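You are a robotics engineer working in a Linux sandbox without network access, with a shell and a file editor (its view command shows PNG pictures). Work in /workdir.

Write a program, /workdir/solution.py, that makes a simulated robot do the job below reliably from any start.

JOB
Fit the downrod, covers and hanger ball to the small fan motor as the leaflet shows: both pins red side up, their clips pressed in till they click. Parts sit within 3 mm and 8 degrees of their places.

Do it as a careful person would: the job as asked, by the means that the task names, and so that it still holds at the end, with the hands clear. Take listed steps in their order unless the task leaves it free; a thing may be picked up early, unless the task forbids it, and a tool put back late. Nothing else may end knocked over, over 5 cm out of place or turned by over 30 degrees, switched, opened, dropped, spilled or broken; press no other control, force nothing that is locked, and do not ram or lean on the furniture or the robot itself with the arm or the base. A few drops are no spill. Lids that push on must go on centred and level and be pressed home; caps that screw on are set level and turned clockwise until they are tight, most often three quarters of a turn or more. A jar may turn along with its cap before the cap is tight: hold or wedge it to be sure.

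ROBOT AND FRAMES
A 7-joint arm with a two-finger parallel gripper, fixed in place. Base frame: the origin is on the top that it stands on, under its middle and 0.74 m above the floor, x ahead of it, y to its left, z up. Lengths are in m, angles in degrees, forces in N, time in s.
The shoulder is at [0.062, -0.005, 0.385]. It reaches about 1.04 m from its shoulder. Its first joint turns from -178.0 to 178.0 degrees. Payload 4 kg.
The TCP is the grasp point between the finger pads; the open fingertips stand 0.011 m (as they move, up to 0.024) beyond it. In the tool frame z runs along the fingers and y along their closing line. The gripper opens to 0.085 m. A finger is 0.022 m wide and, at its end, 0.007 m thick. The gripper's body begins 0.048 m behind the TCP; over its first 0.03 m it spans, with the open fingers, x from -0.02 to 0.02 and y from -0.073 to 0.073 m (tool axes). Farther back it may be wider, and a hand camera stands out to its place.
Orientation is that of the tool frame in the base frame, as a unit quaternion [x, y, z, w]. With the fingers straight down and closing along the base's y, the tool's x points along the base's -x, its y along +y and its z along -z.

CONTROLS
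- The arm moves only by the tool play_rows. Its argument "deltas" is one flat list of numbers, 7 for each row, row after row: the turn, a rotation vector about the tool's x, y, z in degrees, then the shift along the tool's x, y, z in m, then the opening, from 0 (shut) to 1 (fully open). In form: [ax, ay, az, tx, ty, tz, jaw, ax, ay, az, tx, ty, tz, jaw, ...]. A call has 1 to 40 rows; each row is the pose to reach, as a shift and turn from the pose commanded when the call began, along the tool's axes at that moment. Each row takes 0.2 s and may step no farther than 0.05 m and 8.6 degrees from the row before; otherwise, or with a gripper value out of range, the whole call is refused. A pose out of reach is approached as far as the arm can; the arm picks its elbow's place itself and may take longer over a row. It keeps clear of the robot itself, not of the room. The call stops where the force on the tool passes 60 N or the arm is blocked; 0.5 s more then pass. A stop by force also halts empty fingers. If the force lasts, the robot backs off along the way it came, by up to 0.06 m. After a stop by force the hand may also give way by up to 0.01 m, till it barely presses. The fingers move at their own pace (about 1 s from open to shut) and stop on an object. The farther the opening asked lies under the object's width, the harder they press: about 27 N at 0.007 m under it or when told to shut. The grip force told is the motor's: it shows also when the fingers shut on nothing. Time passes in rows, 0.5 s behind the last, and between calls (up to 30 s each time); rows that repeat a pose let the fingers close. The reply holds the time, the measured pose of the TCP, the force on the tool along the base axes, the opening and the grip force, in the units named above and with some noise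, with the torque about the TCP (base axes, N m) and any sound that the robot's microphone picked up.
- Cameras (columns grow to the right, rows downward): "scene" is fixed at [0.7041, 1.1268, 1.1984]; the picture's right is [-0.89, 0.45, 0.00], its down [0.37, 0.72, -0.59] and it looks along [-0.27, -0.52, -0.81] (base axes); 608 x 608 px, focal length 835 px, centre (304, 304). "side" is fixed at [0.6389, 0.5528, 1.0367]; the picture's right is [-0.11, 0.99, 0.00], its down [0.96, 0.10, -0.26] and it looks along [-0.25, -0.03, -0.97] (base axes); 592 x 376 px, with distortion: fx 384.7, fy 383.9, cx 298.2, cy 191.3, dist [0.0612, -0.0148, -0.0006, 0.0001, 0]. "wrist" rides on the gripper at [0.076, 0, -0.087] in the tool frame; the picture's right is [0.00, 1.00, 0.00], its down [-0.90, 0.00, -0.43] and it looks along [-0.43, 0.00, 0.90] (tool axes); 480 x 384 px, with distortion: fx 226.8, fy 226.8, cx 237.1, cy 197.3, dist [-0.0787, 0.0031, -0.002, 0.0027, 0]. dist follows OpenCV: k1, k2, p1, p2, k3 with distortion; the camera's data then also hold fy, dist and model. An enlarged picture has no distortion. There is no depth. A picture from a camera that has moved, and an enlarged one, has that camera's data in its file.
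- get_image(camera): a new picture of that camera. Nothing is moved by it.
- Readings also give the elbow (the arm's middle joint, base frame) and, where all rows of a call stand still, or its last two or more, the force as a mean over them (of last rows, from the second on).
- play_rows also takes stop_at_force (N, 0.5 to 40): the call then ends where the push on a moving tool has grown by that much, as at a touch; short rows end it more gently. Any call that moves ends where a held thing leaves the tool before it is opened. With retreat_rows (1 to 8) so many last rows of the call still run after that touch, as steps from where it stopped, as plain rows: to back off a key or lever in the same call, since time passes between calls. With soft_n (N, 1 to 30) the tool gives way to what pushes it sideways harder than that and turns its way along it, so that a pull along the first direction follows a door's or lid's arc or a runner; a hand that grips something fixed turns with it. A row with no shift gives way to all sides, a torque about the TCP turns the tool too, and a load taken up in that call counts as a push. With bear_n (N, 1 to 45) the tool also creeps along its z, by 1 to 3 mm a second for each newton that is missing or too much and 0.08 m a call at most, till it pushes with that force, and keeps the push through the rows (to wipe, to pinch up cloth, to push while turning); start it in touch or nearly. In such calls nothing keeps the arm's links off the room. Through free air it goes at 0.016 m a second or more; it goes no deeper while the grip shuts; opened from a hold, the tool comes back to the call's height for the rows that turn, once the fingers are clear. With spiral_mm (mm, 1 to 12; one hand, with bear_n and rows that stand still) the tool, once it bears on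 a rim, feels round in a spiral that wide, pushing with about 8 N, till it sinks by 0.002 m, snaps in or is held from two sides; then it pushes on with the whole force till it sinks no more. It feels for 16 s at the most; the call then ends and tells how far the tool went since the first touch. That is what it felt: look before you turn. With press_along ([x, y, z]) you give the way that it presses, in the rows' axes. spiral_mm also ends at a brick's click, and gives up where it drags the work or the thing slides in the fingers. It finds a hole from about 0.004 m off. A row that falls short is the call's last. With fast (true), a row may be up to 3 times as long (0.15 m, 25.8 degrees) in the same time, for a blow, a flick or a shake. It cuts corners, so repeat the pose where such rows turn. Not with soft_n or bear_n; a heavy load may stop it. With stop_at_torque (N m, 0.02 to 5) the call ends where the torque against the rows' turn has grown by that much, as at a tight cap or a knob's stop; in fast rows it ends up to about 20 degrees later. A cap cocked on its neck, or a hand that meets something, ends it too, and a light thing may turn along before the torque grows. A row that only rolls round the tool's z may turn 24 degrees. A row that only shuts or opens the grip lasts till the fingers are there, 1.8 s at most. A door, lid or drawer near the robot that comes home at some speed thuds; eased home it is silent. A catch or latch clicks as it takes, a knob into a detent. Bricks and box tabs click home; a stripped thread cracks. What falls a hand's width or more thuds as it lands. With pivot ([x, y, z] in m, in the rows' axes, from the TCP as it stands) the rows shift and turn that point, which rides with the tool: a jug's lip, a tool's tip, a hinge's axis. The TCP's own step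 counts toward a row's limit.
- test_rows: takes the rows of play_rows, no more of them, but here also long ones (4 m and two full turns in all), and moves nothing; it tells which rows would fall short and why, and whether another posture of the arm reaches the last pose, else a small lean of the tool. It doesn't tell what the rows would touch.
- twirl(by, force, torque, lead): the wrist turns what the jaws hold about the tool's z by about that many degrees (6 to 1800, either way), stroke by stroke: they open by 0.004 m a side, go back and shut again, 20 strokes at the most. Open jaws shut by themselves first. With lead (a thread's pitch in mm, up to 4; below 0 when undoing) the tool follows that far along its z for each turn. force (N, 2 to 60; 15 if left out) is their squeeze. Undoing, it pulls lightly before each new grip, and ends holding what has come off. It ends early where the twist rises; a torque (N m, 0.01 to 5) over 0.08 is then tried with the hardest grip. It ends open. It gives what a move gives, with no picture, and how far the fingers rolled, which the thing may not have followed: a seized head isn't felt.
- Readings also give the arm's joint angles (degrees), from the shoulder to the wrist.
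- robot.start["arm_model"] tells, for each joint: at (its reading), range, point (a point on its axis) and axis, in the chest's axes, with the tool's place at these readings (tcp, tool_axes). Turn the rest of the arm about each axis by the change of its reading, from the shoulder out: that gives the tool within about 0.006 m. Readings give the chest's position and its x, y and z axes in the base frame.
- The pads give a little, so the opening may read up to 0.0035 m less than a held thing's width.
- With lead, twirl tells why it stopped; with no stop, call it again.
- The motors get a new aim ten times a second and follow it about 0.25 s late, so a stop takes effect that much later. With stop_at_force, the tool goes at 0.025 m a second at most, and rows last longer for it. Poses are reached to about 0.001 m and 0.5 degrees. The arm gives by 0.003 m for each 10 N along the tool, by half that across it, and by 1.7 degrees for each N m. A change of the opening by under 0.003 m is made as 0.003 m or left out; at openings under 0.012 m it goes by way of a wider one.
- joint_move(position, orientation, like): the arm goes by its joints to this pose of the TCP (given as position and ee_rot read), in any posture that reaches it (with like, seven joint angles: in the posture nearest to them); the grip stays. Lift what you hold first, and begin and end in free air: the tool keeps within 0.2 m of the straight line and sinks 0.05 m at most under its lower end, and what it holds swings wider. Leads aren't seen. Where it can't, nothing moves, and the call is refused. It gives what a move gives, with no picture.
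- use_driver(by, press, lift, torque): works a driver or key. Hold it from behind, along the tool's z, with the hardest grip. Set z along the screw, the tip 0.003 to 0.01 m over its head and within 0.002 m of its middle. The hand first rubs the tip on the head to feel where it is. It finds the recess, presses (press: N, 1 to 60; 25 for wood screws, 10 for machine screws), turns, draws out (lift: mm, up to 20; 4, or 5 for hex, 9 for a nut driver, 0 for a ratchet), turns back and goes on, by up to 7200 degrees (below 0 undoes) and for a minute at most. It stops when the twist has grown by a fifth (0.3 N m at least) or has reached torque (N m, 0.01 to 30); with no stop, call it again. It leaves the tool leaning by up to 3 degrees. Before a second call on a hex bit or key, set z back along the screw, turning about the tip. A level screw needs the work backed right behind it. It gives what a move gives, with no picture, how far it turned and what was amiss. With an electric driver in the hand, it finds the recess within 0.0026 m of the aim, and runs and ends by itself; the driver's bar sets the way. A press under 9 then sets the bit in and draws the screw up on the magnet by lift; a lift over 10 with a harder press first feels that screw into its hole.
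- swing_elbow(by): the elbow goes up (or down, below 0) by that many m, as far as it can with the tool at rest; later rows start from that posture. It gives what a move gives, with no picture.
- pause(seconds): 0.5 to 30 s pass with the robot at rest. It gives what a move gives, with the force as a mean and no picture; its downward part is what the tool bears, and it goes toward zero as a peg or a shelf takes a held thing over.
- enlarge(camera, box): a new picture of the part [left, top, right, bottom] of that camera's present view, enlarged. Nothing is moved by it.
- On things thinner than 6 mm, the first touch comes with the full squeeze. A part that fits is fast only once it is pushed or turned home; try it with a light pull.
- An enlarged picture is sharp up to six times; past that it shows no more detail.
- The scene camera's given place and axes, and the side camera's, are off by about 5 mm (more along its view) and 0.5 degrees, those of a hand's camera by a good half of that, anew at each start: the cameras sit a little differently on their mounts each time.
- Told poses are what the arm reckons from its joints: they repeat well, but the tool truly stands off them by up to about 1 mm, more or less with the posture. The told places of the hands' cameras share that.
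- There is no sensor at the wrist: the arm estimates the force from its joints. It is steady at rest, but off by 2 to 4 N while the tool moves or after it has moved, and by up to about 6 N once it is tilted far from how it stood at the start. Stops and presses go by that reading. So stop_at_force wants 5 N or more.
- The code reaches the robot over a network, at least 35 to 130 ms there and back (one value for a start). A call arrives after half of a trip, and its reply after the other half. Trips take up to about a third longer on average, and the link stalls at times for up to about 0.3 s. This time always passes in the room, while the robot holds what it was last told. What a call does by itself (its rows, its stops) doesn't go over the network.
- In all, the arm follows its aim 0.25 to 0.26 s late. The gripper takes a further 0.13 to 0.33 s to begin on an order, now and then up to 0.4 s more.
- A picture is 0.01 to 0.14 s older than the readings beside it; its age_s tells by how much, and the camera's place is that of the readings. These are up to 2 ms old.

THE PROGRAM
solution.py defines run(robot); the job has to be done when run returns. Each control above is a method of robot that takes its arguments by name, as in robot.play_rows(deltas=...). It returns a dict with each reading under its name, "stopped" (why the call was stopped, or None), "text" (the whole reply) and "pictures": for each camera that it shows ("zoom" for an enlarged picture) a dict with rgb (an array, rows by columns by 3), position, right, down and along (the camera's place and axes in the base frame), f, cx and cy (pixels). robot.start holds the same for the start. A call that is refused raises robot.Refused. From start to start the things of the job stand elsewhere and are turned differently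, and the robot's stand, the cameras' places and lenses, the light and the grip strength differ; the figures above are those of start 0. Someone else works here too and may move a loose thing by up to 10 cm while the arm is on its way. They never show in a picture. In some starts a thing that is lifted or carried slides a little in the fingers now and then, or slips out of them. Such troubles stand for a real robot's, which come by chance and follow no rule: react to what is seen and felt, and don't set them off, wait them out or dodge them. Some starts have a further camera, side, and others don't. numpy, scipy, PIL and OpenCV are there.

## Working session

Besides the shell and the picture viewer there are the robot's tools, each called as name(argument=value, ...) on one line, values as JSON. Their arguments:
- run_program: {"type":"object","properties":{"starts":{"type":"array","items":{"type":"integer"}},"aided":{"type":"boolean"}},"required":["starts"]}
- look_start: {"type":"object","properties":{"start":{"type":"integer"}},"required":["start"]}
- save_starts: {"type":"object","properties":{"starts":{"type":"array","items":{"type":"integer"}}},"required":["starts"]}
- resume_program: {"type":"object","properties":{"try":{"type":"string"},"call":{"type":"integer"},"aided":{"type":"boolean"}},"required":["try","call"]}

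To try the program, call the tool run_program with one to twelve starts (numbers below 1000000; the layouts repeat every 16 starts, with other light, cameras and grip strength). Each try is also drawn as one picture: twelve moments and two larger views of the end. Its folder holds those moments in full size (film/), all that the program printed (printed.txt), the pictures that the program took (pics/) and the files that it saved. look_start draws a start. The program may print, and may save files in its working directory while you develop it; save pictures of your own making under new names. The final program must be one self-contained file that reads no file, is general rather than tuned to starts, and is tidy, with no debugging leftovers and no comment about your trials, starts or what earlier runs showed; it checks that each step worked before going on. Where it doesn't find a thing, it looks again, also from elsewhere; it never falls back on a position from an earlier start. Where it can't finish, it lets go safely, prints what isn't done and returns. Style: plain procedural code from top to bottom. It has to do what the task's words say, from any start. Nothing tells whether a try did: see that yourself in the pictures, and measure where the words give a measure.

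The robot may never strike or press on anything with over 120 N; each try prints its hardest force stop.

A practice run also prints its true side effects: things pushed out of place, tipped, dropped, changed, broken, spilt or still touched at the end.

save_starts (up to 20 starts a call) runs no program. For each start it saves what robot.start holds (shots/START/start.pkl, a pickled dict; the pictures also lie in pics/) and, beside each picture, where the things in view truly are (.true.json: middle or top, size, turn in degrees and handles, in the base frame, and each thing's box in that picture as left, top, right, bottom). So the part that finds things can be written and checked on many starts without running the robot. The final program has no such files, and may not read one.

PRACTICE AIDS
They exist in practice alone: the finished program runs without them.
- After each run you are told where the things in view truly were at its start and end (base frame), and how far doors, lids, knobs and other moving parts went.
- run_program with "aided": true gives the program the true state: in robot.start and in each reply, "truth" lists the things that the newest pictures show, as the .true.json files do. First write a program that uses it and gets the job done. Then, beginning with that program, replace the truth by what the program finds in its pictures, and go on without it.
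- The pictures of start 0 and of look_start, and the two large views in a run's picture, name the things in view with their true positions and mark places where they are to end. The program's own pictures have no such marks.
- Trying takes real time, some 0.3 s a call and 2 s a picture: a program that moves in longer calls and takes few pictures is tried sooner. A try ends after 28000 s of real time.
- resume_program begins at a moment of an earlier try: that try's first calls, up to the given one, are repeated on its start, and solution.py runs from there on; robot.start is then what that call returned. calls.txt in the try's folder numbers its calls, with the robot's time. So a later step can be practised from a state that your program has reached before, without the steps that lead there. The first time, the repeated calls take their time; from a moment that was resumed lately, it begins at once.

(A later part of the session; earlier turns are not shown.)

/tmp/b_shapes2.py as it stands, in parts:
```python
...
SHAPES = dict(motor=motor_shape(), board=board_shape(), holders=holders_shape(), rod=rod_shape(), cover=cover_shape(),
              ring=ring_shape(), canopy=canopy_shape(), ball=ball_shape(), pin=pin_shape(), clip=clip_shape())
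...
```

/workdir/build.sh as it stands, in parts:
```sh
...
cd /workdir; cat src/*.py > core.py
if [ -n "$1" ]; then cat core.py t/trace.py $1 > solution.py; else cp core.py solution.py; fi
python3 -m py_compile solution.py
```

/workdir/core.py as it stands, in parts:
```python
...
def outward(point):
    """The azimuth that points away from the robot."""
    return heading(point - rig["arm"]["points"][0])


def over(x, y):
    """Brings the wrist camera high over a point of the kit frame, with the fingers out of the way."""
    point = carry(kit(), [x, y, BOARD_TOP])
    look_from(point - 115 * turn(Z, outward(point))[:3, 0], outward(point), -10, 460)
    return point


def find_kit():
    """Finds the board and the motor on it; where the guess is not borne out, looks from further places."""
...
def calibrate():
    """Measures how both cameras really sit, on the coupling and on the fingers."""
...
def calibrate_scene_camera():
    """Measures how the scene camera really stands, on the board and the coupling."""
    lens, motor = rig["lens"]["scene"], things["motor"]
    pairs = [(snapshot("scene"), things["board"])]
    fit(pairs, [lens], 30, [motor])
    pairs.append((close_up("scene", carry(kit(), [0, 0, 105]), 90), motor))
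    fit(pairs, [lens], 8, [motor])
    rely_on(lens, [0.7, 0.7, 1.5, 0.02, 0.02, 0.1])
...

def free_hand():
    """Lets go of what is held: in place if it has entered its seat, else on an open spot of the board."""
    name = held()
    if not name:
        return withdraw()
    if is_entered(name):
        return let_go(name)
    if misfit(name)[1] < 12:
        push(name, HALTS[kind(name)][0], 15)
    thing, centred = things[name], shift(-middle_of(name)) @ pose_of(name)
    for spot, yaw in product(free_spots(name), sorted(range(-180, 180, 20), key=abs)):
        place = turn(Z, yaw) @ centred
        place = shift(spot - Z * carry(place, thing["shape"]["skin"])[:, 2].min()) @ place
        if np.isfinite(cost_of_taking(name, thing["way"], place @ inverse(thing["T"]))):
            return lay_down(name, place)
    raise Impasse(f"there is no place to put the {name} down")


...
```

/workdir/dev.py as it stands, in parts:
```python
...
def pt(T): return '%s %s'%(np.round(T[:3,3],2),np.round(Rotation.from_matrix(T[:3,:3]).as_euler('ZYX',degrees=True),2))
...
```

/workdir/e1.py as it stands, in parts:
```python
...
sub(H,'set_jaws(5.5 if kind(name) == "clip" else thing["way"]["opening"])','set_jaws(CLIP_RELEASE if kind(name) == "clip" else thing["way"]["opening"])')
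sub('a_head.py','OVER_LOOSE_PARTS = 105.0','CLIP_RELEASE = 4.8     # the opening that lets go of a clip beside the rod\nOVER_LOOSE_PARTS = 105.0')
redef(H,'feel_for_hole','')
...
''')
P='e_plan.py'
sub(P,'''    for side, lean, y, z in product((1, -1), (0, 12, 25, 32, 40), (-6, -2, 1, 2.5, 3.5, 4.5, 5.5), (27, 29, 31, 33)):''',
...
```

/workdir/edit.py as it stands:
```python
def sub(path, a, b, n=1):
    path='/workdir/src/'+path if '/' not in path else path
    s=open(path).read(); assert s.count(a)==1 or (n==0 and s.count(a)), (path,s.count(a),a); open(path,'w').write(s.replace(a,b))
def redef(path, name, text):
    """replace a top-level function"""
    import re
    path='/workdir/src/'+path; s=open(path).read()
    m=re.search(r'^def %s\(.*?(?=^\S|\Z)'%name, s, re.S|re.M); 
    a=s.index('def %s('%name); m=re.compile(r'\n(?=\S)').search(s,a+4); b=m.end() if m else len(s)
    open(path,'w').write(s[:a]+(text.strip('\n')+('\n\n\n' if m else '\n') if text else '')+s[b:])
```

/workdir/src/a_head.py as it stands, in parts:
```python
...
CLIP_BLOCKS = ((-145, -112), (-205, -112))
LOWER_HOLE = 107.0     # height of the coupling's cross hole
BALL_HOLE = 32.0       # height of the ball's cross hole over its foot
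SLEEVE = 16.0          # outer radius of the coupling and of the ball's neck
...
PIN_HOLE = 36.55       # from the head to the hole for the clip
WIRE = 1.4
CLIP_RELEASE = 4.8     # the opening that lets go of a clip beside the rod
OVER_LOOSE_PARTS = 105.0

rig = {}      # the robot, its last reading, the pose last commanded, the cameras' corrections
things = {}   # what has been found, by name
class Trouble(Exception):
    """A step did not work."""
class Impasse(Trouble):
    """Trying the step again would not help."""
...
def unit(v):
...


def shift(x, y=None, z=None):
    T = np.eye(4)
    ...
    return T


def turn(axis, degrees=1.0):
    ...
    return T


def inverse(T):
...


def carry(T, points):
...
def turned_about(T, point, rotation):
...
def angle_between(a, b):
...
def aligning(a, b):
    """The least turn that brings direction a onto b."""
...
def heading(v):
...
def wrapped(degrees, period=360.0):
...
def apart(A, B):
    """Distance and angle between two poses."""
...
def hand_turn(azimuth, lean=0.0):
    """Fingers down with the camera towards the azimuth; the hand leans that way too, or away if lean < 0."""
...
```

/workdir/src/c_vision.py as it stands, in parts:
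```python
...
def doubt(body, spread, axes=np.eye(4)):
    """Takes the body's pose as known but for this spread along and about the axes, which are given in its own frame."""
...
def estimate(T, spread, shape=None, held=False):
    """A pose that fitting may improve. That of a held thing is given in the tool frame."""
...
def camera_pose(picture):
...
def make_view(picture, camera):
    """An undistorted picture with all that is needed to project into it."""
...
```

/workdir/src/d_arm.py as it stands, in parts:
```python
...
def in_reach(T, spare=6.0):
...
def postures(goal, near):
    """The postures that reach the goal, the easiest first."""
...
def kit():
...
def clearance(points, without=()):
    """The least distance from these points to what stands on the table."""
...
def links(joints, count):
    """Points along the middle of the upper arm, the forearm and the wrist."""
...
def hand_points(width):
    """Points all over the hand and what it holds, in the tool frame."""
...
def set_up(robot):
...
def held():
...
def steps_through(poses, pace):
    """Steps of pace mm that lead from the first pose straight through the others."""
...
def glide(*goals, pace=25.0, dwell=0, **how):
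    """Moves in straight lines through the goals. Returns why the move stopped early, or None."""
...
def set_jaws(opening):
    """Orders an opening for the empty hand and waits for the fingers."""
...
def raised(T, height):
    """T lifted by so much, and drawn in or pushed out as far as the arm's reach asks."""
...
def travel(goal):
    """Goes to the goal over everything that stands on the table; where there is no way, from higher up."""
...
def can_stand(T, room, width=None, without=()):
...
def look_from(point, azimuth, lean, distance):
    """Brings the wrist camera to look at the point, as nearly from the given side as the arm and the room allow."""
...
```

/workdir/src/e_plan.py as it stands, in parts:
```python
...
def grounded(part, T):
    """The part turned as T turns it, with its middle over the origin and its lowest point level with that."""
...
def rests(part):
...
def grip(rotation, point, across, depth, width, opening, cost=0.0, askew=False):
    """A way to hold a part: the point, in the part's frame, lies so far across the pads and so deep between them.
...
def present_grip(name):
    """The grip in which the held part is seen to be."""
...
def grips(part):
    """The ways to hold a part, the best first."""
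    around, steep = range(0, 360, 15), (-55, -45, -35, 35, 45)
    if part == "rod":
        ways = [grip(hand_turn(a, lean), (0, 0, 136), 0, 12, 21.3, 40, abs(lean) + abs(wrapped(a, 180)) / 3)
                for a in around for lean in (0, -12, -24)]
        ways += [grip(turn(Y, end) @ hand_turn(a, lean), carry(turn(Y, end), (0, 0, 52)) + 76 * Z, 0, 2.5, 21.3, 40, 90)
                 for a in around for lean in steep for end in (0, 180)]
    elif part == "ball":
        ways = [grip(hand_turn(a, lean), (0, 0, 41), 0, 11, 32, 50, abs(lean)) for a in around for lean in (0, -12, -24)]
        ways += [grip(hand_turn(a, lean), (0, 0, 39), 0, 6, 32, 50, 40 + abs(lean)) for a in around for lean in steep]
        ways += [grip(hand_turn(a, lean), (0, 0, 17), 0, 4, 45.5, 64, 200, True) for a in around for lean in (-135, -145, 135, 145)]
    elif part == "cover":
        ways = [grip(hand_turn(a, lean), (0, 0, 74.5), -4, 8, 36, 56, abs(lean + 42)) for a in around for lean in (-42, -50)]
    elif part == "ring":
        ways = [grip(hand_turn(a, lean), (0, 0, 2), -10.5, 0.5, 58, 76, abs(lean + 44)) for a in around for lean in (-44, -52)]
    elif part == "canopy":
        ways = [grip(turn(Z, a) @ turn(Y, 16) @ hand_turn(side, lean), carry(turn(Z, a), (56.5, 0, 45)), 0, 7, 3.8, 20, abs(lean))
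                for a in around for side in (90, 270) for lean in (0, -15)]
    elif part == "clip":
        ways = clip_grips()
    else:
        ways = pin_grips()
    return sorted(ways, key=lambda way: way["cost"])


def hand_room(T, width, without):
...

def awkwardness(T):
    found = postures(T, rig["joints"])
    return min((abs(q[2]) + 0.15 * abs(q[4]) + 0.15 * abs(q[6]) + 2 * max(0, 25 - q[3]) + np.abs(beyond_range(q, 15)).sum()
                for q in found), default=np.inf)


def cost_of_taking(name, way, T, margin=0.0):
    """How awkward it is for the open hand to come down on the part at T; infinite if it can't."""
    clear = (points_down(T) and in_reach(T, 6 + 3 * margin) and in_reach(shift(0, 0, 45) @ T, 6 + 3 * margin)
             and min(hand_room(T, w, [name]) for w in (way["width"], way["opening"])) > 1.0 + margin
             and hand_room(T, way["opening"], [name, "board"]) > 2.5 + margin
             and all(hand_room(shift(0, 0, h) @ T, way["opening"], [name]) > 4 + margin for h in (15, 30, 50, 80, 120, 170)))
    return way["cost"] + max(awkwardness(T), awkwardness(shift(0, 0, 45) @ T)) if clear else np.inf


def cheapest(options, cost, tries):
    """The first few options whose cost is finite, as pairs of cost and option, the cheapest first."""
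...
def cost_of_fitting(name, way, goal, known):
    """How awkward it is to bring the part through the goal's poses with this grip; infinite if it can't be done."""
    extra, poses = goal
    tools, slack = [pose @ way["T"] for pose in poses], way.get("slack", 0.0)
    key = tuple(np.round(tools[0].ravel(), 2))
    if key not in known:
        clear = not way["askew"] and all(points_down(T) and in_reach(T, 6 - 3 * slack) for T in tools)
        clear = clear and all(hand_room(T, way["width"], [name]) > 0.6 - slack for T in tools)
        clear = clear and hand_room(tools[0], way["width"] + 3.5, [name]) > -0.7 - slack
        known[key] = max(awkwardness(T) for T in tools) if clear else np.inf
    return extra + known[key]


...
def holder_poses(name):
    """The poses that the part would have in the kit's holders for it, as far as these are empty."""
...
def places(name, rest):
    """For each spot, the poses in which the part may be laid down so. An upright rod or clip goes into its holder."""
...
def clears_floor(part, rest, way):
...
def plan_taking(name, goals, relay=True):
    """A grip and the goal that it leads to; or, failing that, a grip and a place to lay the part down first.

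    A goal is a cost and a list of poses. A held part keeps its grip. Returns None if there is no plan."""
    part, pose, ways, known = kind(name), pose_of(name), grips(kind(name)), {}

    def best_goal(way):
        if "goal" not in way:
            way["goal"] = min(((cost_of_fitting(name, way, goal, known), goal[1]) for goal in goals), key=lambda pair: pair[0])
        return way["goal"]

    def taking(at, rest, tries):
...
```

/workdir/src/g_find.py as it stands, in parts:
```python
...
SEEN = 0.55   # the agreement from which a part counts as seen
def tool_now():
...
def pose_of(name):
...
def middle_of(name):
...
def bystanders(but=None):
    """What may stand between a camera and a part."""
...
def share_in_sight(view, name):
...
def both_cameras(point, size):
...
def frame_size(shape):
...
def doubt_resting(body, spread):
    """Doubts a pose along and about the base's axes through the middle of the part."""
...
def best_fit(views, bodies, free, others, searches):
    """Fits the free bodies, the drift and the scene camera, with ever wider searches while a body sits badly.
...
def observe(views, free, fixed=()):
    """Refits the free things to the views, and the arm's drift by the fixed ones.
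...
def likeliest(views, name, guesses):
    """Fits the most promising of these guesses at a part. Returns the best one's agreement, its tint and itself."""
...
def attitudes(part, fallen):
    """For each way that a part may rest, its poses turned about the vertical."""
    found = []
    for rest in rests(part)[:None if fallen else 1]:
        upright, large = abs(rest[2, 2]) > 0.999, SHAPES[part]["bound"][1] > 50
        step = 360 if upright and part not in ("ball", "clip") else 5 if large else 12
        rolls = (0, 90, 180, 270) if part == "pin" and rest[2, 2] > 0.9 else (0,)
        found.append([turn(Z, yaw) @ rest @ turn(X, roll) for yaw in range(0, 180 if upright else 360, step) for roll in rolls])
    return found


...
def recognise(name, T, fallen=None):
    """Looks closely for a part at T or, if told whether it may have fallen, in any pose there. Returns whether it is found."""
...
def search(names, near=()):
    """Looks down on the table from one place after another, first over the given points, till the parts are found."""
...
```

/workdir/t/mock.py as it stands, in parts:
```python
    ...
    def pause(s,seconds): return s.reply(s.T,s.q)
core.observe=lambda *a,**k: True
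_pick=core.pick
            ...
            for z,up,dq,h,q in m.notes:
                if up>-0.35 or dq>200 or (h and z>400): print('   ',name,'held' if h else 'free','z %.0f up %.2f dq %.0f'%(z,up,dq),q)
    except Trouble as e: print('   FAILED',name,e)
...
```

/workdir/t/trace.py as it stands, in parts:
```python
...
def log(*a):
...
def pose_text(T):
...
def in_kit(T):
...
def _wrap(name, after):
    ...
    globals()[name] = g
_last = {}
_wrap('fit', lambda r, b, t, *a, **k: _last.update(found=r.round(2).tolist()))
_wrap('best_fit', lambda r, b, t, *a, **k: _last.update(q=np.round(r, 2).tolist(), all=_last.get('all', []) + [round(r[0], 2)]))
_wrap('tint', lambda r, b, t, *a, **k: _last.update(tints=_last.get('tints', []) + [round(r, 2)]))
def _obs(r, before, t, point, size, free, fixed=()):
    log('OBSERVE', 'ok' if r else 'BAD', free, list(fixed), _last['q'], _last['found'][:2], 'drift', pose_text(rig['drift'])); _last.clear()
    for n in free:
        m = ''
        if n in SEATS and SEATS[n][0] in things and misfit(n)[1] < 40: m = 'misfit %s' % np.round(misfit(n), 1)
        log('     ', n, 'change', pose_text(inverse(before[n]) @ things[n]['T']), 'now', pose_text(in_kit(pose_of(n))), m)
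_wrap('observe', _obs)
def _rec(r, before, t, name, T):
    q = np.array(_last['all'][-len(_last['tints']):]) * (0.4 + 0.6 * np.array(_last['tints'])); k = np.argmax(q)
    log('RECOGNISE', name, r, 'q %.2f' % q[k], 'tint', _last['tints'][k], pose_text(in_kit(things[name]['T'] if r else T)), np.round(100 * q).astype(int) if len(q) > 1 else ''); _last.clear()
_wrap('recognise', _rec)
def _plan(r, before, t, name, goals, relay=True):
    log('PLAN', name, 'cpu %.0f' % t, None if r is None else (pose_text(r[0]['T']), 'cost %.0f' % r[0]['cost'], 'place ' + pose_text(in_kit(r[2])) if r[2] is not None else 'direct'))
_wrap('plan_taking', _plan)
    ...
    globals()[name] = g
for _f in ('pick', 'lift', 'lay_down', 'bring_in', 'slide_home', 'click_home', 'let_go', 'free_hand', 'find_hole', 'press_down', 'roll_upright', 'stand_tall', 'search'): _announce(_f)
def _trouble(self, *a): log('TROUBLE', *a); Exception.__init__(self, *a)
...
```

```bash
cd /workdir
cat > src/h_fit.py <<'EOF'
# ---------------------------------------------------------------- places on the motor

# In the leaflet's order: what each part goes on, and its seat in that part's frame.
SEATS = {"rod": ("motor", (0, 0, 91)), "lower pin": ("motor", (SLEEVE, 0, LOWER_HOLE)),
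         "lower clip": ("lower pin", (-PIN_HOLE, 0, -9.8)), "cover": ("rod", (0, 0, -9)), "ring": ("cover", (0, 0, 62)),
         "canopy": ("cover", (0, 0, 72)), "ball": ("rod", (0, 0, 104)), "upper pin": ("ball", (SLEEVE, 0, BALL_HOLE)),
         "upper clip": ("upper pin", (-PIN_HOLE, 0, -9.8))}
# How far from its seat a part is halted to be lined up, and from where on it has entered its way there.
HALTS = dict(rod=(62, 46, 40, 35), pin=(58, 51, 48.5, 46), clip=(24, 21, 18, 15.3), cover=(185, 168, 163, 112),
             ring=(120, 104, 36, 30), canopy=(110, 94, 24, 19), ball=(72, 60, 55, 51))
ENTRY = dict(rod=32, pin=42, clip=12, cover=160, ring=99, canopy=89, ball=48)
# The point of a part to look at while it is fitted, and how much round it.
FOCUS = dict(rod=((0, 0, 10), 110), pin=((-30, 0, 0), 90), clip=((0, 3, 12), 55), cover=((0, 0, 45), 150),
             ring=((0, 0, 0), 100), canopy=((0, 0, 20), 150), ball=((0, 0, 15), 100))
# How far a fitted part may have shifted since it was last seen.
PLAY = dict(rod=(0.2, 0.2, 0.2, 0.6, 0.6, 1), pin=(0.8, 0.3, 0.3, 2.5, 0.6, 0.6), clip=(1, 1, 1.5, 3, 3, 4),
            cover=(0.6, 0.6, 0.5, 0.6, 0.6, 1), ring=(0.6, 0.6, 1, 1, 1, 1), canopy=(0.8, 0.8, 1, 1, 1, 1),
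            ball=(0.8, 0.8, 0.4, 0.7, 0.7, 1.5))
IN_THE_FINGERS = np.array([1.5, 0.4, 1.5, 1.5, 3, 1.5])


def way_out(name):
    """The direction, in the part's frame, from which it is pushed to its seat."""
    return X if kind(name) == "pin" else Z


def seat_of(name, short=0.0):
    """Where a part is to end, or so far short of that. A clip stands upright in its pin's hole, however the pin has rolled."""
    host, place = SEATS[name]
    T = things[host]["T"]
    if kind(name) == "clip":
        hole, upright = [-PIN_HOLE, 0, 0], seat_of(host)
        T = shift(carry(T, hole) - carry(upright, hole)) @ upright
    return T @ shift(place + short * way_out(name))


def off_seat(name):
    return inverse(seat_of(name)) @ pose_of(name)


def misfit(name):
    """How far a part is short of its seat, how far beside the way to it, and by how much it is turned."""
    D = off_seat(name)
    short = float(D[:3, 3] @ way_out(name))
    angle = angle_between(D[:3, 2], Z) if things[name]["shape"].get("plain") else apart(D, np.eye(4))[1]
    return short, float(np.linalg.norm(D[:3, 3] - short * way_out(name))), angle


def roll_of(name):
    """How far a pin or a clip is turned about the pin's axis."""
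    return heading(off_seat(name)[1:3, 1])


def is_seated(name):
    short, beside, angle = misfit(name)
    return np.hypot(short, beside) < 2.5 and angle < (4 if name in ("rod", "ball") else 6)


def is_entered(name):
    """Whether the part is so far on its way that it can only be moved along it."""
    short, beside, _ = misfit(name)
    return -10 < short < ENTRY[kind(name)] and beside < 12


def is_done(name):
    thing = things[name]
    return not thing["held"] and not thing.get("lost") and ("clicked" in thing if kind(name) == "clip" else is_seated(name))


# ---------------------------------------------------------------- watching the part at hand

def hosts_of(name):
    """The fitted parts to measure along with this one, each allowed its play, and the motor if it is near."""
    host = SEATS[name][0]
    free = [n for n in (host, "ball" if name == "upper clip" else "rod") if n not in ("motor", name)]
    for n in free:
        doubt(things[n], PLAY[kind(n)])
    return list(dict.fromkeys(free)), ["motor"] if name in ("rod", "lower pin", "lower clip", "cover") else []


def doubt_grip(body, way, spread):
    return doubt(body, spread, inverse(body["T"]) @ shift(way["pinch"]))


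def slid_guesses(name):
    """Ways in which the held part may have slid down or swung between the pads, or been squared up by them."""
    thing = things[name]
    pinch, down, starts = thing["way"]["pinch"], unit(-tool_now()[2, :3] * [1, 0, 1]), [thing["T"]]
    if kind(name) == "pin":
        face = max((side * thing["T"][:3, k] for k in (1, 2) for side in (1, -1)), key=lambda normal: normal[1])
        starts = [turned_about(thing["T"], pinch, aligning(face, Y))] + starts * (angle_between(face, Y) > 4)
    poses = [shift(length * down) @ turned_about(T, pinch, turn(Y, angle))
             for T, angle, length in product(starts, range(-36, 37, 9), (0, 5, 10, 15))]
    return [doubt_grip(dict(T=T, shape=thing["shape"], held=True), thing["way"], 2 * IN_THE_FINGERS) for T in poses]


def finds_it_slid(name):
    """Looks whether the held part sits quite differently from what was thought, and if so takes note of that."""
    thing = things[name]
    views = both_cameras(middle_of(name), frame_size(thing["shape"]) + 30)
    before = best_fit(views, [thing], [thing], bystanders(), (0,))[0]
    quality, _, body = likeliest(views, name, slid_guesses(name))
    if quality < max(SEEN, before + 0.04):
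        return False
    thing.update(T=body["T"], anchor=body["T"], quality=0.0)
    return True


def sees_load(name, free=(), fixed=(), wider=0.0):
    """Measures how the held part sits in the fingers, together with the given things. Returns whether it is seen.

    The wrist camera alone tells little of a part's place between the pads: it only corrects what both cameras saw last."""
    thing, (point, size) = things[name], FOCUS[kind(name)]
    for again in (True, False):
        views = both_cameras(carry(pose_of(name), point), size + wider)
        wrist, scene = (share_in_sight(view, name) for view in views)
        if wrist + scene < 0.2:
            return True
        slack = 1.0 if scene > 0.2 else 0.1 if kind(name) == "clip" else 0.4
        thing["T"] = thing["T" if scene > 0.2 else "anchor"]
        doubt_grip(thing, thing["way"], IN_THE_FINGERS * [slack, 1, slack, 1, slack, 1])
        quality = observe(views, [name, *free], fixed)
        if quality > max(0.7, thing["quality"] - 0.07) or not (again and finds_it_slid(name)):
            break
    thing.update(quality=quality, anchor=thing["T" if scene > 0.2 else "anchor"])
    return quality > SEEN


def look_at_load(name, wider=0.0):
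    """Measures the held part against what it is to go on."""
    if not sees_load(name, *hosts_of(name), wider):
        raise Trouble(f"the {name} is not seen in the fingers")


def has_slid(name):
    """Whether the part sits in the fingers too differently from the grip that was planned."""
    way = things[name]["way"]
    distance, angle = apart(*(T @ shift(way["pinch"]) for T in (way["T"], inverse(things[name]["T"]))))
    return distance > 3 or angle > 6


def follow_motor():
    """Measures whether the motor has slid on the board, with the rod in it."""
    motor = doubt(things["motor"], [2, 2, 0.02, 0.01, 0.01, 0.7])
    before = motor["T"]
    observe(both_cameras(carry(before, [0, 0, 105]), 90), ["motor"])
    things["rod"]["T"] = motor["T"] @ inverse(before) @ things["rod"]["T"]


def sees_in_place(name):
    """Measures a part that rests on the motor against what it rests on. Returns whether it is seen."""
    thing = doubt(things[name], 3 * np.array(PLAY[kind(name)]))
    free, fixed = hosts_of(name)
    thing["quality"] = observe(both_cameras(middle_of(name), frame_size(thing["shape"]) + 25), [name, *free], fixed)
    return thing["quality"] > SEEN


def look_at_resting(name):
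    thing = things[name]
    if is_entered(name):
        sees_in_place(name)
    else:
        tilt = 4 if kind(name) == "pin" else 2
        doubt_resting(thing, [1, 1, 0.7, 2, 2, 2] if kind(name) == "clip" else [2, 2, 1, tilt, tilt, 3])
        thing["quality"] = observe(both_cameras(middle_of(name), frame_size(thing["shape"])), [name])
    if thing["quality"] < SEEN:
        thing["lost"] = True
        raise Trouble(f"the {name} is not seen where it was")


def inspect_pin(name):
    """Looks down on a pin in its hole for how far it is in and where its red face points."""
    thing, seat = things[name], seat_of(name)
    head = carry(thing["T"], 5.5 * X)
    look_from(head, heading(seat[:3, 0]), 0, 200)
    follow_motor() if name == "lower pin" else observe(both_cameras(middle_of("ball"), 120), *hosts_of(name))
    guesses = [doubt(dict(T=seat_of(name, short) @ turn(X, roll), shape=thing["shape"], held=False), [3, 0.5, 0.5, 8, 1, 1])
               for roll in range(0, 360, 15) for short in {0, 6 * round(misfit(name)[0] / 6), 6}]
    quality, _, body = likeliest(both_cameras(middle_of(name), 110), name, guesses)
    thing.update(T=body["T"], lost=quality < SEEN)


def look_at_fitted(name):
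    """Measures a part that has been let go on the motor, if need be from other sides; if it is not there, it is lost."""
    thing, short = things[name], misfit(name)[0]
    sunk = shift(-short * seat_of(name)[:3, 2]) @ thing["T"]
    guesses = [thing["T"]] if kind(name) in ("pin", "clip") or short < 1 else [sunk, thing["T"]]
    for azimuth in (None, 0, 90, -90):
        if azimuth is not None:
            look_from(middle_of(name), outward(middle_of(name)) + azimuth, -5, 260)
        for thing["T"] in guesses:
            thing["lost"] = not sees_in_place(name)
            if not thing["lost"]:
                return


# ---------------------------------------------------------------- taking and laying down

def steer(name, pose, **how):
    """Moves the held part from where it is seen to be to the pose."""
    return glide(pose @ inverse(pose_of(name)) @ rig["aim"], **how)


def withdraw(distance=50.0):
    """Takes the open hand away by the clearest of a few straight ways."""
    back, closing = -rig["aim"][:3, 2], rig["aim"][:3, 1]

    def room(way):
        poses = [shift(way * h) @ tool_now() for h in (3, 7, 12, 20, 30, distance)]
        return sum(min(hand_room(T, rig["width"], ["table"]), 4) for T in poses) - 100 * (not in_reach(poses[-1], 3))

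    inward = unit((rig["arm"]["points"][0] - rig["aim"][:3, 3]) * [1, 1, 0])
    ways = [Z, back, unit(back + Z), unit(back + 0.5 * inward), unit(Z + 0.5 * inward), unit(back - 0.5 * back[2] * Z)]
    way = max(ways, key=room)
    glide(shift(10 * unit(way - closing * (way @ closing))) @ rig["aim"], shift(way * distance) @ rig["aim"], pace=8)


def let_go(name):
    """Opens the fingers, for a clip no wider than the rod beside it allows, and takes the hand away."""
    thing = things[name]
    thing.update(T=pose_of(name), held=False)
    for opening in (5.5, 6.5, 8) if kind(name) == "clip" else (thing["way"]["opening"],):
        if rig["width"] < thing["gripped"] + 2:
            set_jaws(opening)
    withdraw()


def pick(name, way):
    """Comes down on the part and takes it. Returns False if it turns out not to lie as the grip needs it."""
    thing = things[name]
    if kind(name) == "clip":
        look_from(middle_of(name), heading(-thing["T"][:3, 0]), 25, 190)
        look_at_resting(name)
    set_jaws(way["opening"])
    travel(above(thing["T"] @ way["T"], 45))
    for height in (15, 0):
        look_at_resting(name)
        onto = thing["T"] @ way["T"]
        if np.isinf(cost_of_taking(name, way, onto, -0.8)):
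            return False
        if glide(above(onto, height) @ inverse(tool_now()) @ rig["aim"], pace=3 if height else 1.5, stop_at_force=8):
            raise Trouble(f"the hand met something on its way to the {name}")
    in_hand = shift((inverse(tool_now()) @ onto)[:3, 3] * [1, 0, 1]) @ inverse(way["T"])
    set_jaws(max(0.0, way["width"] - 8))
    if rig["width"] > way["width"] + 1:
        glide(rig["aim"], dwell=3)
    if not max(0.5, way["width"] - 4) < rig["width"] < way["width"] + 2.5:
        set_jaws(way["opening"])
        raise Trouble(f"the fingers did not close on the {name}")
    thing.update(T=in_hand, anchor=in_hand, held=True, way=way, gripped=rig["width"])
    return True


def lift(name):
    glide(shift(0, 0, 30) @ rig["aim"], raised(rig["aim"], 45), pace=4)
    if not sees_load(name):
        raise Trouble(f"the {name} is not seen in the fingers")


def sidesteps(name, step):
    """Small steps to the sides of a part's way in, first across the edges of the cross holes."""
    first = Z if kind(name) == "pin" else X
    return [step * k * side for ks in ((1, 2), (3,)) for axis in (first, Y) for k in ks for side in (axis, -axis)]


def lay_down(name, place):
    """Sets the held part down by feel, then looks how it has come to rest."""
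    travel(shift(0, 0, 45) @ place @ inverse(things[name]["T"]))
    for height in (28, 14) if kind(name) in ("rod", "clip") else (6,):
        sees_load(name)
        steer(name, shift(0, 0, height) @ place, pace=4, stop_at_force=6)
    for aside in [0 * X] + sidesteps(name, 0.5):
        steer(name, shift(0, 0, -0.5) @ place @ shift(aside), pace=1.2, stop_at_force=6)
        if kind(name) != "clip" or pose_of(name)[2, 3] < place[2, 3] + 4:
            break
        steer(name, shift(0, 0, 13) @ place @ shift(aside), pace=2)
    let_go(name)
    if kind(name) != "clip":
        look_from(middle_of(name), outward(middle_of(name)), -10, 260)
        if not recognise(name, things[name]["T"], fallen=True):
            things[name]["lost"] = True


def put_aside(name):
    """Lays the held part down on an open spot: upright if the grip allows that, else as it hangs."""
    part, way = kind(name), present_grip(name)
    for gap, rest in product((0, 12), (rests(part)[0], grounded(part, pose_of(name)))):
        for poses in places(name, rest) if clears_floor(part, shift(0, 0, gap) @ rest, way) else []:
            for _, place in cheapest(poses, lambda T: cost_of_taking(name, way, shift(0, 0, gap) @ T @ way["T"]), 18):
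                return lay_down(name, shift(0, 0, gap) @ place)
    raise Impasse(f"there is no place to put the {name} down")


def goals_for(name, first, last=0.0):
    """The ways through which the part may go, from so far short of its seat to so far.

    A symmetric part may go in with a spin; a pin that lies rolled in its hole may be left with some of that roll."""
    options = [(0, 0, 0)]
    if things[name]["shape"].get("plain"):
        options = [(0, spin, 0) for spin in range(0, 360, 15)]
    elif name in ("rod", "ball"):
        options = [(abs(wrapped(spin - heading(off_seat(name)[:3, 0]))), spin, 0) for spin in (0, 180)]
    elif kind(name) == "pin" and is_entered(name):
        options += [(5 * abs(roll), 0, roll) for roll in range(-150, 151, 15) if abs(roll) < abs(roll_of(name)) - 20]
    stops = [last, *[-2] * (kind(name) == "clip"), *np.linspace(last, first, int((first - last) / 45) + 2)[1:]]
    return [dict(cost=cost, spin=spin, roll=roll, short=last,
                 poses=[seat_of(name, short) @ turn(Z, spin) @ turn(X, roll) for short in stops]) for cost, spin, roll in options]


def aimed(name, way, goal):
    """The grip together with where it is to leave the part. A symmetric part's turn is counted from that goal."""
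    thing, spin = things[name], turn(Z, goal["spin"])
    thing["T"] = thing["T"] @ inverse(spin)
    return dict(way, T=spin @ way["T"], short=goal["short"], roll=goal["roll"])


def exchange(name):
    """Names the other end of the rod its top, or gives the name of the first pin or clip to the second."""
    if name == "rod":
        things[name]["T"] = things[name]["T"] @ shift(0, 0, ROD_LENGTH) @ turn(Y, 180)
    else:
        twin = name.replace("lower", "upper")
        things[name], things[twin] = things[twin], things[name]


def choose_plan(name):
    """A grip, then either the goal to push the part to or the place to lay it down for a better grip."""
    if is_entered(name):
        return plan_taking(name, goals_for(name, max(misfit(name)[0], 0)), relay=False)
    choice = not things[name]["held"] and name in ("rod", "lower pin", "lower clip")
    for last, relay in product((0, 14) if kind(name) == "pin" else (0,), (False, True)):
        for _ in range(1 + choice):
            if plan := plan_taking(name, goals_for(name, HALTS[kind(name)][0], last), relay):
                return plan
            if choice:
                exchange(name)
    return None


def fetch(name):
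    """Gets the part into a grip in which it can be fitted."""
    for _ in range(10):
        lost = [n for n, thing in things.items() if thing.get("lost")]
        if lost and not held():
            search(lost, [middle_of(n) for n in lost])
        plan, entered = choose_plan(name), is_entered(name)
        if plan is None and held():
            put_aside(name)
            continue
        if plan is None:
            raise Impasse(f"there is no way to take the {name}")
        way, goal, place = plan
        if goal:
            way = aimed(name, way, goal)
        if held():
            things[name].update(way=way, anchor=things[name]["T"])
        elif not pick(name, way):
            continue
        elif not entered:
            lift(name)
        if not has_slid(name):
            if goal:
                return
            lay_down(name, place)
    raise Trouble(f"the {name} could not be taken")


# ---------------------------------------------------------------- fitting parts

def push(name, short, force, pace=1.5):
    """Pushes the held part on till it is so far short of its seat. Returns whether it met that force first."""
    way = seat_of(name)[:3, :3] @ way_out(name)
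    return glide(shift(way * (short - misfit(name)[0])) @ rig["aim"], pace=pace, stop_at_force=force)


def shows_clip(name, stations):
    """Whether the scene camera sees the clip at the first of these stations, and the hand can go through them all."""
    tools = [seat_of(name) @ shift(station) @ inverse(things[name]["T"]) for station in stations]
    points = hand_points(rig["width"])
    if not can_stand(tools[0], 4) or any(clearance(carry(T, points)) < 3 for T in steps_through(tools, 8)):
        return False
    view = dict(make_view(rig["cameras"]["scene"], "scene"), tool=tools[0], links=links(postures(tools[0], rig["joints"])[0], 14))
    return share_in_sight(view, name) > 0.45


def stations_of(name):
    """Where the part is halted on its way in, from its seat. A clip is first held where both cameras see it."""
    halts = [short * way_out(name) for short in HALTS[kind(name)]]
    if kind(name) != "clip":
        return halts
    beside = np.array([-30.0, 0, 44])
    ways = [[beside]] + [[beside + farther, beside] for farther in ((0, 0, 40), (-40, 0, 0), (-30, -40, 40), (-40, 0, 60), (-80, -40, 40))]
    return next((way for way in ways if shows_clip(name, way)), ways[0]) + halts


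def bring_in(name):
    """Carries the held part to its way in and along that till it is about to enter. Returns False if it slides on the way."""
    stations = stations_of(name)
    travel(seat_of(name) @ shift(stations[0]) @ inverse(things[name]["T"]))
    for here, onward in zip(stations, stations[1:]):
        look_at_load(name, wider=2 * np.linalg.norm(np.cross(here, way_out(name))))
        if has_slid(name) and not is_entered(name):
            return False
        if steer(name, seat_of(name) @ shift(onward), pace=3, stop_at_force=8):
            break
    return True


def roll_upright(name):
    """Rolls a pin, by its head or by its clip, till it stands as this grip is to leave it."""
    pin, most = name.replace("clip", "pin"), 5 if kind(name) == "clip" else 90
    for _ in range(4):
        look_at_load(name)
        roll = max(roll_of(pin), roll_of(name), key=abs) - things[name]["way"]["roll"]
        if abs(roll) < 3.5:
            return
        axis, angles = pose_of(pin), np.linspace(0, -np.clip(0.9 * roll, -most, most), 2 + int(abs(roll) / 10))[1:]
        glide(*[turned_about(rig["aim"], axis[:3, 3], turn(axis[:3, 0], a)) for a in angles], pace=1, stop_at_force=8)


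def slide_home(name):
    """Pushes the part to its seat; where it catches on an edge, eases it back and tries a little to the side.

    A pin goes in short strokes, since one that has caught pushes the motor along."""
    end, caught, tries = things[name]["way"]["short"], np.inf, 0
    length, beyond, slack, step = (8, 1.2, 1.2, 0.5) if kind(name) == "pin" else (200, 0.6, 3.5, 0.9)
    for _ in range(40):
        left = misfit(name)[0]
        target = max(end - beyond, caught - length / 2 if left > caught else left - length)
        stopped = push(name, target, min(7 + tries / 2, 10))
        if name == "lower pin":
            follow_motor()
        look_at_load(name)
        left = misfit(name)[0]
        if left < end + slack * (2 if stopped else 1):
            return
        if stopped or left > target + (2 if kind(name) == "pin" else 3.5):
            push(name, left + (3 if stopped else 5), 15)
            if left < caught - 2:
                if kind(name) != "pin":
                    look_at_load(name)
                    steer(name, seat_of(name, misfit(name)[0]), pace=1, stop_at_force=12)
                line, tries = rig["aim"][:3, 3], 0
            if tries == len(sidesteps(name, step)):
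                break
            axes = seat_of(name)[:3, :3]
            aside = ((line - rig["aim"][:3, 3]) @ axes + sidesteps(name, step)[tries]) * (1 - way_out(name))
            glide(shift(axes @ aside) @ rig["aim"], pace=1)
            caught, tries = left, tries + 1
    raise Trouble(f"the {name} does not slide home")


def find_hole(name):
    """Sinks the clip's straight leg into the pin's hole."""
    for aside in sidesteps(name, 0.6)[::2]:
        push(name, min(misfit(name)[0], 5), 6, pace=0.8)
        look_at_load(name)
        short, beside, _ = misfit(name)
        if short < 8 and beside < 2.2:
            return
        if short < 11.5 or abs(roll_of(SEATS[name][0])) > 10:
            break
        push(name, HALTS["clip"][-2], 15)
        look_at_load(name)
        steer(name, seat_of(name, HALTS["clip"][-1]) @ shift(aside), pace=3, stop_at_force=8)
    raise Trouble(f"the {name} does not find the pin's hole")


def press_down(name):
    """Presses the clip down in small steps till it is heard to snap, and takes the load off again.

    Under load the arm gives way to the side, which would twist the clip; each step makes up for that."""
    short, pin_out = misfit(name)[0], max(0.0, misfit(SEATS[name][0])[0] - 0.6)
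    seat = seat_of(name, short) @ shift(-pin_out, 0, 0)
    down, centring = -seat[:3, 2], shift(seat[:3, 3] - pose_of(name)[:3, 3])
    unloaded, line, bias = centring @ rig["aim"], carry(centring, rig["tool"][:3, 3]), rig["force"]

    def depth():
        return (rig["tool"][:3, 3] - line) @ down

    def step(length):
        off = line - rig["tool"][:3, 3]
        glide(shift(off + (length - off @ down) * down) @ rig["aim"], pace=0.7)

    for _ in range(24):
        if "snap" in rig["heard"] or np.linalg.norm(rig["force"] - bias) > 32 or depth() > short + 7:
            break
        step(1.2)
    glide(shift(down * (depth() + 0.3)) @ unloaded, pace=1.5)
    step(0)


def click_home(name):
    rig["heard"] = ""
    find_hole(name)
    press_down(name)
    if "snap" not in rig["heard"]:
        raise Trouble(f"the {name} did not click")
    things[name]["clicked"] = True
    roll_upright(name)


def fit_held(name):
    """Fits the part that is held, lets go and looks at it. Does nothing more if it slides on its way there."""
    if not is_entered(name):
        if not bring_in(name):
            return
    elif kind(name) == "pin":
        roll_upright(name)
    else:
        look_at_load(name)
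        steer(name, seat_of(name, misfit(name)[0] + 0.5), pace=3, stop_at_force=8)
    click_home(name) if kind(name) == "clip" else slide_home(name)
    let_go(name)
    look_at_fitted(name)


def back_off(name):
    """Gets the hand away from the work. A part that would stay where it is on its way in is left there."""
    if not held():
        return withdraw()
    short, beside, _ = misfit(name)
    if is_entered(name) and dict(clip="clicked" in things[name], pin=short < 22).get(kind(name), True):
        let_go(name)
    elif beside < 12 and short < HALTS[kind(name)][0]:
        push(name, HALTS[kind(name)][0], 15)


def recover(name):
    """After trouble, backs off and looks at what may have been upset. A clip is kept in the fingers."""
    back_off(name)
    if held() and kind(name) != "clip":
        put_aside(name)
    elif not held() and is_entered(name):
        look_at_fitted(name)
    if kind(name) == "clip":
        inspect_pin(SEATS[name][0])


def fit_part(name):
    """Fetches the part, fits it and checks it, and for a clip its pin too; tries anew when something goes wrong."""
    pin, troubled = name.replace("clip", "pin"), False
    for _ in range(12):
        try:
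            if troubled:
                recover(name)
            troubled = False
            if pin != name and not is_done(pin):
                if held():
                    put_aside(name)
                fit_part(pin)
            if is_done(name):
                return
            fetch(name)
            fit_held(name)
        except Impasse:
            raise
        except Trouble as trouble:
            print(f"Trying again: {trouble}.")
            troubled = True
    raise Impasse(f"the {name} could not be fitted")


def survey():
    """Finds the kit, measures the cameras on it and finds the parts."""
    find_kit()
    calibrate()
    over(230, -50)
    calibrate_scene_camera()
    for name in ("lower clip", "upper clip"):
        things[name] = estimate(holder_poses(name)[0], PLAY["clip"], SHAPES["clip"])
    search(["cover", "canopy", "rod", "ball", "ring", "lower pin", "upper pin"])


def leave(name):
    """Lets go of what is still held, safely, and takes the hand up."""
    if held():
        back_off(name)
    if held():
        put_aside(name)
    glide(raised(rig["aim"], 60), stop_at_force=15)


def run(robot):
    set_up(robot)
    left = list(SEATS)
    try:
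        survey()
        while left:
            fit_part(left[0])
            left.pop(0)
    except (Trouble, robot.Refused) as trouble:
        print(f"Stopped: {trouble}. Not fitted: {', '.join(left)}.")
    with suppress(Trouble, robot.Refused):
        leave(held())
    amiss = [name for name in SEATS if name not in left and not is_done(name)]
    if amiss:
        print(f"No longer seen to sit right: {', '.join(amiss)}.")
EOF
python3 - <<'EOF'
from edit import *
sub('a_head.py','CLIP_RELEASE = 4.8     # the opening that lets go of a clip beside the rod\n','')
sub('a_head.py','LOWER_HOLE = 107.0 ','ROD_LENGTH = 152.0\nLOWER_HOLE = 107.0 ')
sub('e_plan.py','''        ways += [grip(turn(Y, end) @ hand_turn(a, lean), carry(turn(Y, end), (0, 0, 52)) + 76 * Z, 0, 2.5, 21.3, 40, 90)
                 for a in around for lean in steep for end in (0, 180)]
''','''        ways += [grip(hand_turn(a, lean), (0, 0, 128), 0, 1.5, 21.3, 36, 90) for a in range(0, 360, 5) for lean in steep]
''')
sub('e_plan.py','''def awkwardness(T):''','''def above(T, height):
    """The tool's pose from which it comes down on T in the plane of its pads."""
    return shift(height * unit(Z - T[2, 1] * T[:3, 1])) @ T


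def awkwardness(T):''')
sub('e_plan.py','in_reach(shift(0, 0, 45) @ T, 6 + 3 * margin)','in_reach(above(T, 45), 6 + 3 * margin)')
sub('e_plan.py','hand_room(shift(0, 0, h) @ T, way["opening"], [name]) > 4 + margin for h in (15, 30, 50, 80, 120, 170)))','hand_room(above(T, h), way["opening"], [name]) > 4 + margin for h in (15, 30, 50, 80, 120, 170)))')
sub('e_plan.py','awkwardness(shift(0, 0, 45) @ T))','awkwardness(above(T, 45)))')
sub('e_plan.py','''    extra, poses = goal
    tools, slack = [pose @ way["T"] for pose in poses], way.get("slack", 0.0)''','''    tools, slack = [pose @ way["T"] for pose in goal["poses"]], way.get("slack", 0.0)''')
sub('e_plan.py','return extra + known[key]','return goal["cost"] + known[key]')
sub('e_plan.py','A goal is a cost and a list of poses. A held part keeps its grip.','A held part keeps its grip.')
sub('e_plan.py','''        if "goal" not in way:
            way["goal"] = min(((cost_of_fitting(name, way, goal, known), goal[1]) for goal in goals), key=lambda pair: pair[0])
        return way["goal"]''','''        return min(((cost_of_fitting(name, way, goal, known), goal) for goal in goals), key=lambda pair: pair[0])''')
sub('g_find.py','''range(0, 180 if upright else 360, step)''','''range(0, 180 if upright and part != "clip" else 360, step)''')
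EOF
grep -n "152" src/b_shapes2.py
```

```text
25:    return turned_shape([(8.4, 0), (10.65, 0), (10.65, 151.6), (10.4, 152), (8.4, 152)], rims=(1, 3, 4), flanks=(1,),
```

```bash
cd /workdir && python3 - <<'EOF'
from edit import *
sub('b_shapes2.py','(10.65, 151.6), (10.4, 152), (8.4, 152)], rims=(1, 3, 4), flanks=(1,),\n                        marks','(10.65, ROD_LENGTH - 0.4), (10.4, ROD_LENGTH), (8.4, ROD_LENGTH)],\n                        rims=(1, 3, 4), flanks=(1,),\n                        marks')
sub('h_fit.py','for ks in ((1, 2), (3,)) for axis in (first, Y) for k in ks for side in (axis, -axis)]','for k in (1, 2, 3) for side in (first, -first, Y, -Y)]')
sub('h_fit.py','sidesteps(name, 0.6)[::2]','sidesteps(name, 0.6)[:6]')
sub('h_fit.py','''            put_aside(name)
            continue
''','''            free_hand()
            continue
''')
sub('h_fit.py','''                if held():
                    put_aside(name)
                fit_part(pin)''','''                free_hand()
                fit_part(pin)''')
redef('h_fit.py','leave','')
sub('h_fit.py','''def recover(name):''','''def free_hand():
    """Lets go of what is held, if anything: where it is, or else on the board."""
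    if held():
        back_off(held())
    if held():
        put_aside(held())


def recover(name):''')
sub('h_fit.py','''        leave(held())
''','''        free_hand()
        glide(raised(rig["aim"], 60), stop_at_force=15)
''')
s=open('t/trace.py').read()
a=s.index("_last = {}"); b=s.index("def _plan(")
s=s[:a]+'''_last = {}
_wrap('fit', lambda r, b, t, *a, **k: _last.update(found=r.round(2).tolist()))
def _obs(r, before, t, views, free, fixed=()):
    log('OBSERVE', 'ok' if r > SEEN else 'BAD', free, list(fixed), '%.2f' % r, _last['found'][:2], 'drift', pose_text(rig['drift']))
    for n in free:
        m = ''
        if n in SEATS and SEATS[n][0] in things and misfit(n)[1] < 40: m = 'misfit %s' % np.round(misfit(n), 1)
        log('     ', n, 'change', pose_text(inverse(before[n]) @ things[n]['T']), 'now', pose_text(in_kit(pose_of(n))), m)
_wrap('observe', _obs)
def _lik(r, before, t, views, name, guesses):
    log('LIKELIEST', name, 'of', len(guesses), 'q %.2f colour %.2f' % r[:2], pose_text(inverse(things[name]['T']) @ r[2]['T'] if r[2]['held'] else in_kit(r[2]['T'])), 'cpu %.0f' % t)
_wrap('likeliest', _lik)
_wrap('recognise', lambda r, b, t, name, T, fallen=None: log('RECOGNISE', name, r, fallen, pose_text(in_kit(T)), 'cpu %.0f' % t))
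_wrap('finds_it_slid', lambda r, b, t, name: log('SLID?', name, r))
_wrap('stations_of', lambda r, b, t, name: log('STATIONS', name, np.round(r[:2]).tolist()) if 'clip' in name else None)
_wrap('shows_clip', lambda r, b, t, name, s: log('shows', s[0], r))
'''+s[b:]
s=s.replace("'place ' + pose_text(in_kit(r[2])) if r[2] is not None else 'direct'","'place ' + pose_text(in_kit(r[2])) if r[2] is not None else 'direct short %.0f roll %.0f' % (r[1]['short'], r[1]['roll'])")
s=s.replace("'free_hand', 'find_hole'","'recover', 'put_aside', 'inspect_pin', 'find_hole'")
open('t/trace.py','w').write(s)
s=open('t/mock.py').read()
s=s.replace("core.observe=lambda *a,**k: True","""core.observe=lambda *a,**k: 0.9
core.both_cameras=lambda *a: [None,None]
core.recognise=lambda *a,**k: True
_share=core.share_in_sight
core.share_in_sight=lambda v,n: 1.0 if v is None else _share(v,n)
_st=core.stations_of
def st(name):
    r=_st(name)
    if 'clip' in name: print('   ',name,'station',r[0],core.shows_clip(name,[s for s in r if s[0]<0]),'cam',np.round(carry(inverse(kit()),camera_pose(rig['cameras']['scene'])[:3,3])))
    return r
core.stations_of=st
_pt=core.plan_taking
def pt_(name,goals,relay=True):
    r=_pt(name,goals,relay)
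    if r and (r[2] is not None or r[1]['short']): print('   ',name,'relay' if r[2] is not None else 'short',pt(inverse(kit())@r[2]) if r[2] is not None else '','askew' if r[0]['askew'] else '')
    return r
core.plan_taking=pt_""")
s=s.replace("if up>-0.35 or dq>200 or (h and z>400)","if up>-0.2 or dq>250 or (h and z>450)")
open('t/mock.py','w').write(s)
EOF
./build.sh t/full.py && (timeout 550 python3 -m t.mock 0 1 2 3 4 5 6 7 > /tmp/m1.txt 2>&1 & timeout 550 python3 -m t.mock 8 9 10 11 12 13 14 15 > /tmp/m2.txt 2>&1; wait; cat /tmp/m1.txt /tmp/m2.txt)
```

```text
layout 0
    lower pin short  
    lower clip station [-30.   0.  44.] True cam [ 637. -422. 1198.]
    upper clip station [-30.   0.  44.] True cam [ 637. -422. 1198.]
   bad [] cpu 50
layout 1
    lower pin relay [  67.82 -150.22   16.51] [-140.    -6.6    0. ] 
    lower clip station [-30.   0.  44.] True cam [-626. -441.  652.]
    ring free z 324 up -0.56 dq 300 [ -1  25  55 137 153  10 171]
    upper clip station [-30.   0.  44.] True cam [-626. -441.  652.]
   bad [] cpu 76
layout 2
    lower pin relay [  65.06 -145.44   16.51] [-160.    -6.6    0. ] askew
    lower clip station [-30.   0.  44.] True cam [-716. -632. 1045.]
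    upper clip station [-30.   0.  44.] True cam [-716. -632. 1045.]
   bad [] cpu 49
layout 3
    lower pin relay [ 111.24 -131.24   16.51] [-45.   -6.6   0. ] 
    lower clip station [-30.   0.  44.] True cam [ 662. -447.  622.]
   FAILED upper pin there is no way to take the upper pin
   bad [] cpu 63
layout 4
    lower clip station [-30.   0.  44.] True cam [ 506. -343.  929.]
    ball free z 264 up -0.95 dq 275 [ 48  69  33  45 153 -62 154]
    ball held z 320 up -0.97 dq 300 [  53   24   46  101  153  -53 -147]
    upper pin relay [  86.72 -154.4    16.51] [-65.   -6.6   0. ] askew
    upper clip station [-30.   0.  44.] True cam [ 506. -343.  929.]
   bad [] cpu 66
/workdir/core.py:1867: UserWarning: Gimbal lock detected. Setting third angle to zero since it is not possible to uniquely determine all angles.
  if plan := plan_taking(name, goals_for(name, HALTS[kind(name)][0], last), relay):
layout 5
    lower pin relay [  81.39 -155.83   16.51] [-85.   -6.6   0. ] 
    lower clip station [-30.   0.  44.] True cam [ 893. -449. 1030.]
    ball free z 264 up -0.96 dq 274 [ 37  71  29  37 152 -76 145]
    ball held z 320 up -1.00 dq 297 [  49   33   56   91  151  -71 -153]
    upper pin relay [  94.45 -133.26   15.42] [25. -5. 90.] 
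    upper pin relay [  80. -140.   20.] [75. 90.  0.] 
    upper pin relay [  80. -140.   20.] [-145.   90.    0.] 
    upper pin relay [  95.35 -135.89   16.51] [15.  -6.6  0. ] 
    upper clip station [-30.   0.  44.] True cam [ 893. -449. 1030.]
   bad [] cpu 71
layout 6
    lower pin relay [ 101.39 -135.83   16.51] [-85.   -6.6   0. ] 
    lower clip station [-30.   0.  44.] True cam [ 686. -444.  620.]
    upper pin relay [  75.89 -155.35   16.51] [-105.    -6.6    0. ] askew
    upper clip station [-30.   0.  44.] True cam [ 686. -444.  620.]
   bad [] cpu 65
layout 7
    lower pin relay [  69.78 -152.18   16.51] [-130.    -6.6    0. ] 
    lower clip station [-30.   0.  44.] True cam [ 806. -589. 1016.]
    upper clip station [-30.   0.  44.] True cam [ 806. -589. 1016.]
   bad [] cpu 50
layout 8
    lower pin relay [  66.72 -154.4    16.51] [-65.   -6.6   0. ] askew
    lower clip station [-30.   0.  44.] True cam [ 581. -352.  807.]
   FAILED upper pin there is no way to take the upper pin
   bad [] cpu 53
layout 9
    lower clip station [-30.   0.  44.] True cam [-617. -273.  714.]
    upper clip station [-30.   0.  44.] True cam [-617. -273.  714.]
   bad [] cpu 54
layout 10
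    lower pin short  
    lower clip station [-30.   0.  44.] True cam [ 984. -548.  771.]
    upper clip station [-30.   0.  44.] True cam [ 984. -548.  771.]
   bad [] cpu 47
layout 11
    lower clip station [-30.   0.  44.] True cam [ 388. -563.  845.]
    upper clip station [-30.   0.  44.] True cam [ 388. -563.  845.]
   bad [] cpu 46
layout 12
    lower pin relay [133.02 -70.88  16.51] [35.  -6.6  0. ] 
    lower clip station [-30.   0.  44.] True cam [-613. -384.  648.]
    upper pin relay [ -70.88 -126.98   16.51] [55.  -6.6 -0. ] askew
    upper clip station [-30.   0.  44.] True cam [-613. -384.  648.]
   bad [] cpu 75
layout 13
    lower clip station [-30.   0.  44.] True cam [ 584. -343.  804.]
    upper pin relay [  94.4  -146.72   16.51] [-25.   -6.6  -0. ] 
    upper clip station [-30.   0.  44.] True cam [ 584. -343.  804.]
   bad [] cpu 56
layout 14
    lower clip station [-30.   0.  44.] True cam [ 438. -478.  797.]
    upper clip station [-30.   0.  44.] True cam [ 438. -478.  797.]
   bad [] cpu 41
layout 15
    lower pin relay [ 113.76 -112.05   16.51] [30.  -6.6  0. ] askew
    lower clip station [-30.   0.  44.] True cam [ 850. -598.  906.]
    upper pin relay [  95.65 -137.24   16.51] [10.  -6.6  0. ] 
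    upper clip station [-30.   0.  44.] True cam [ 850. -598.  906.]
   bad [] cpu 63
```

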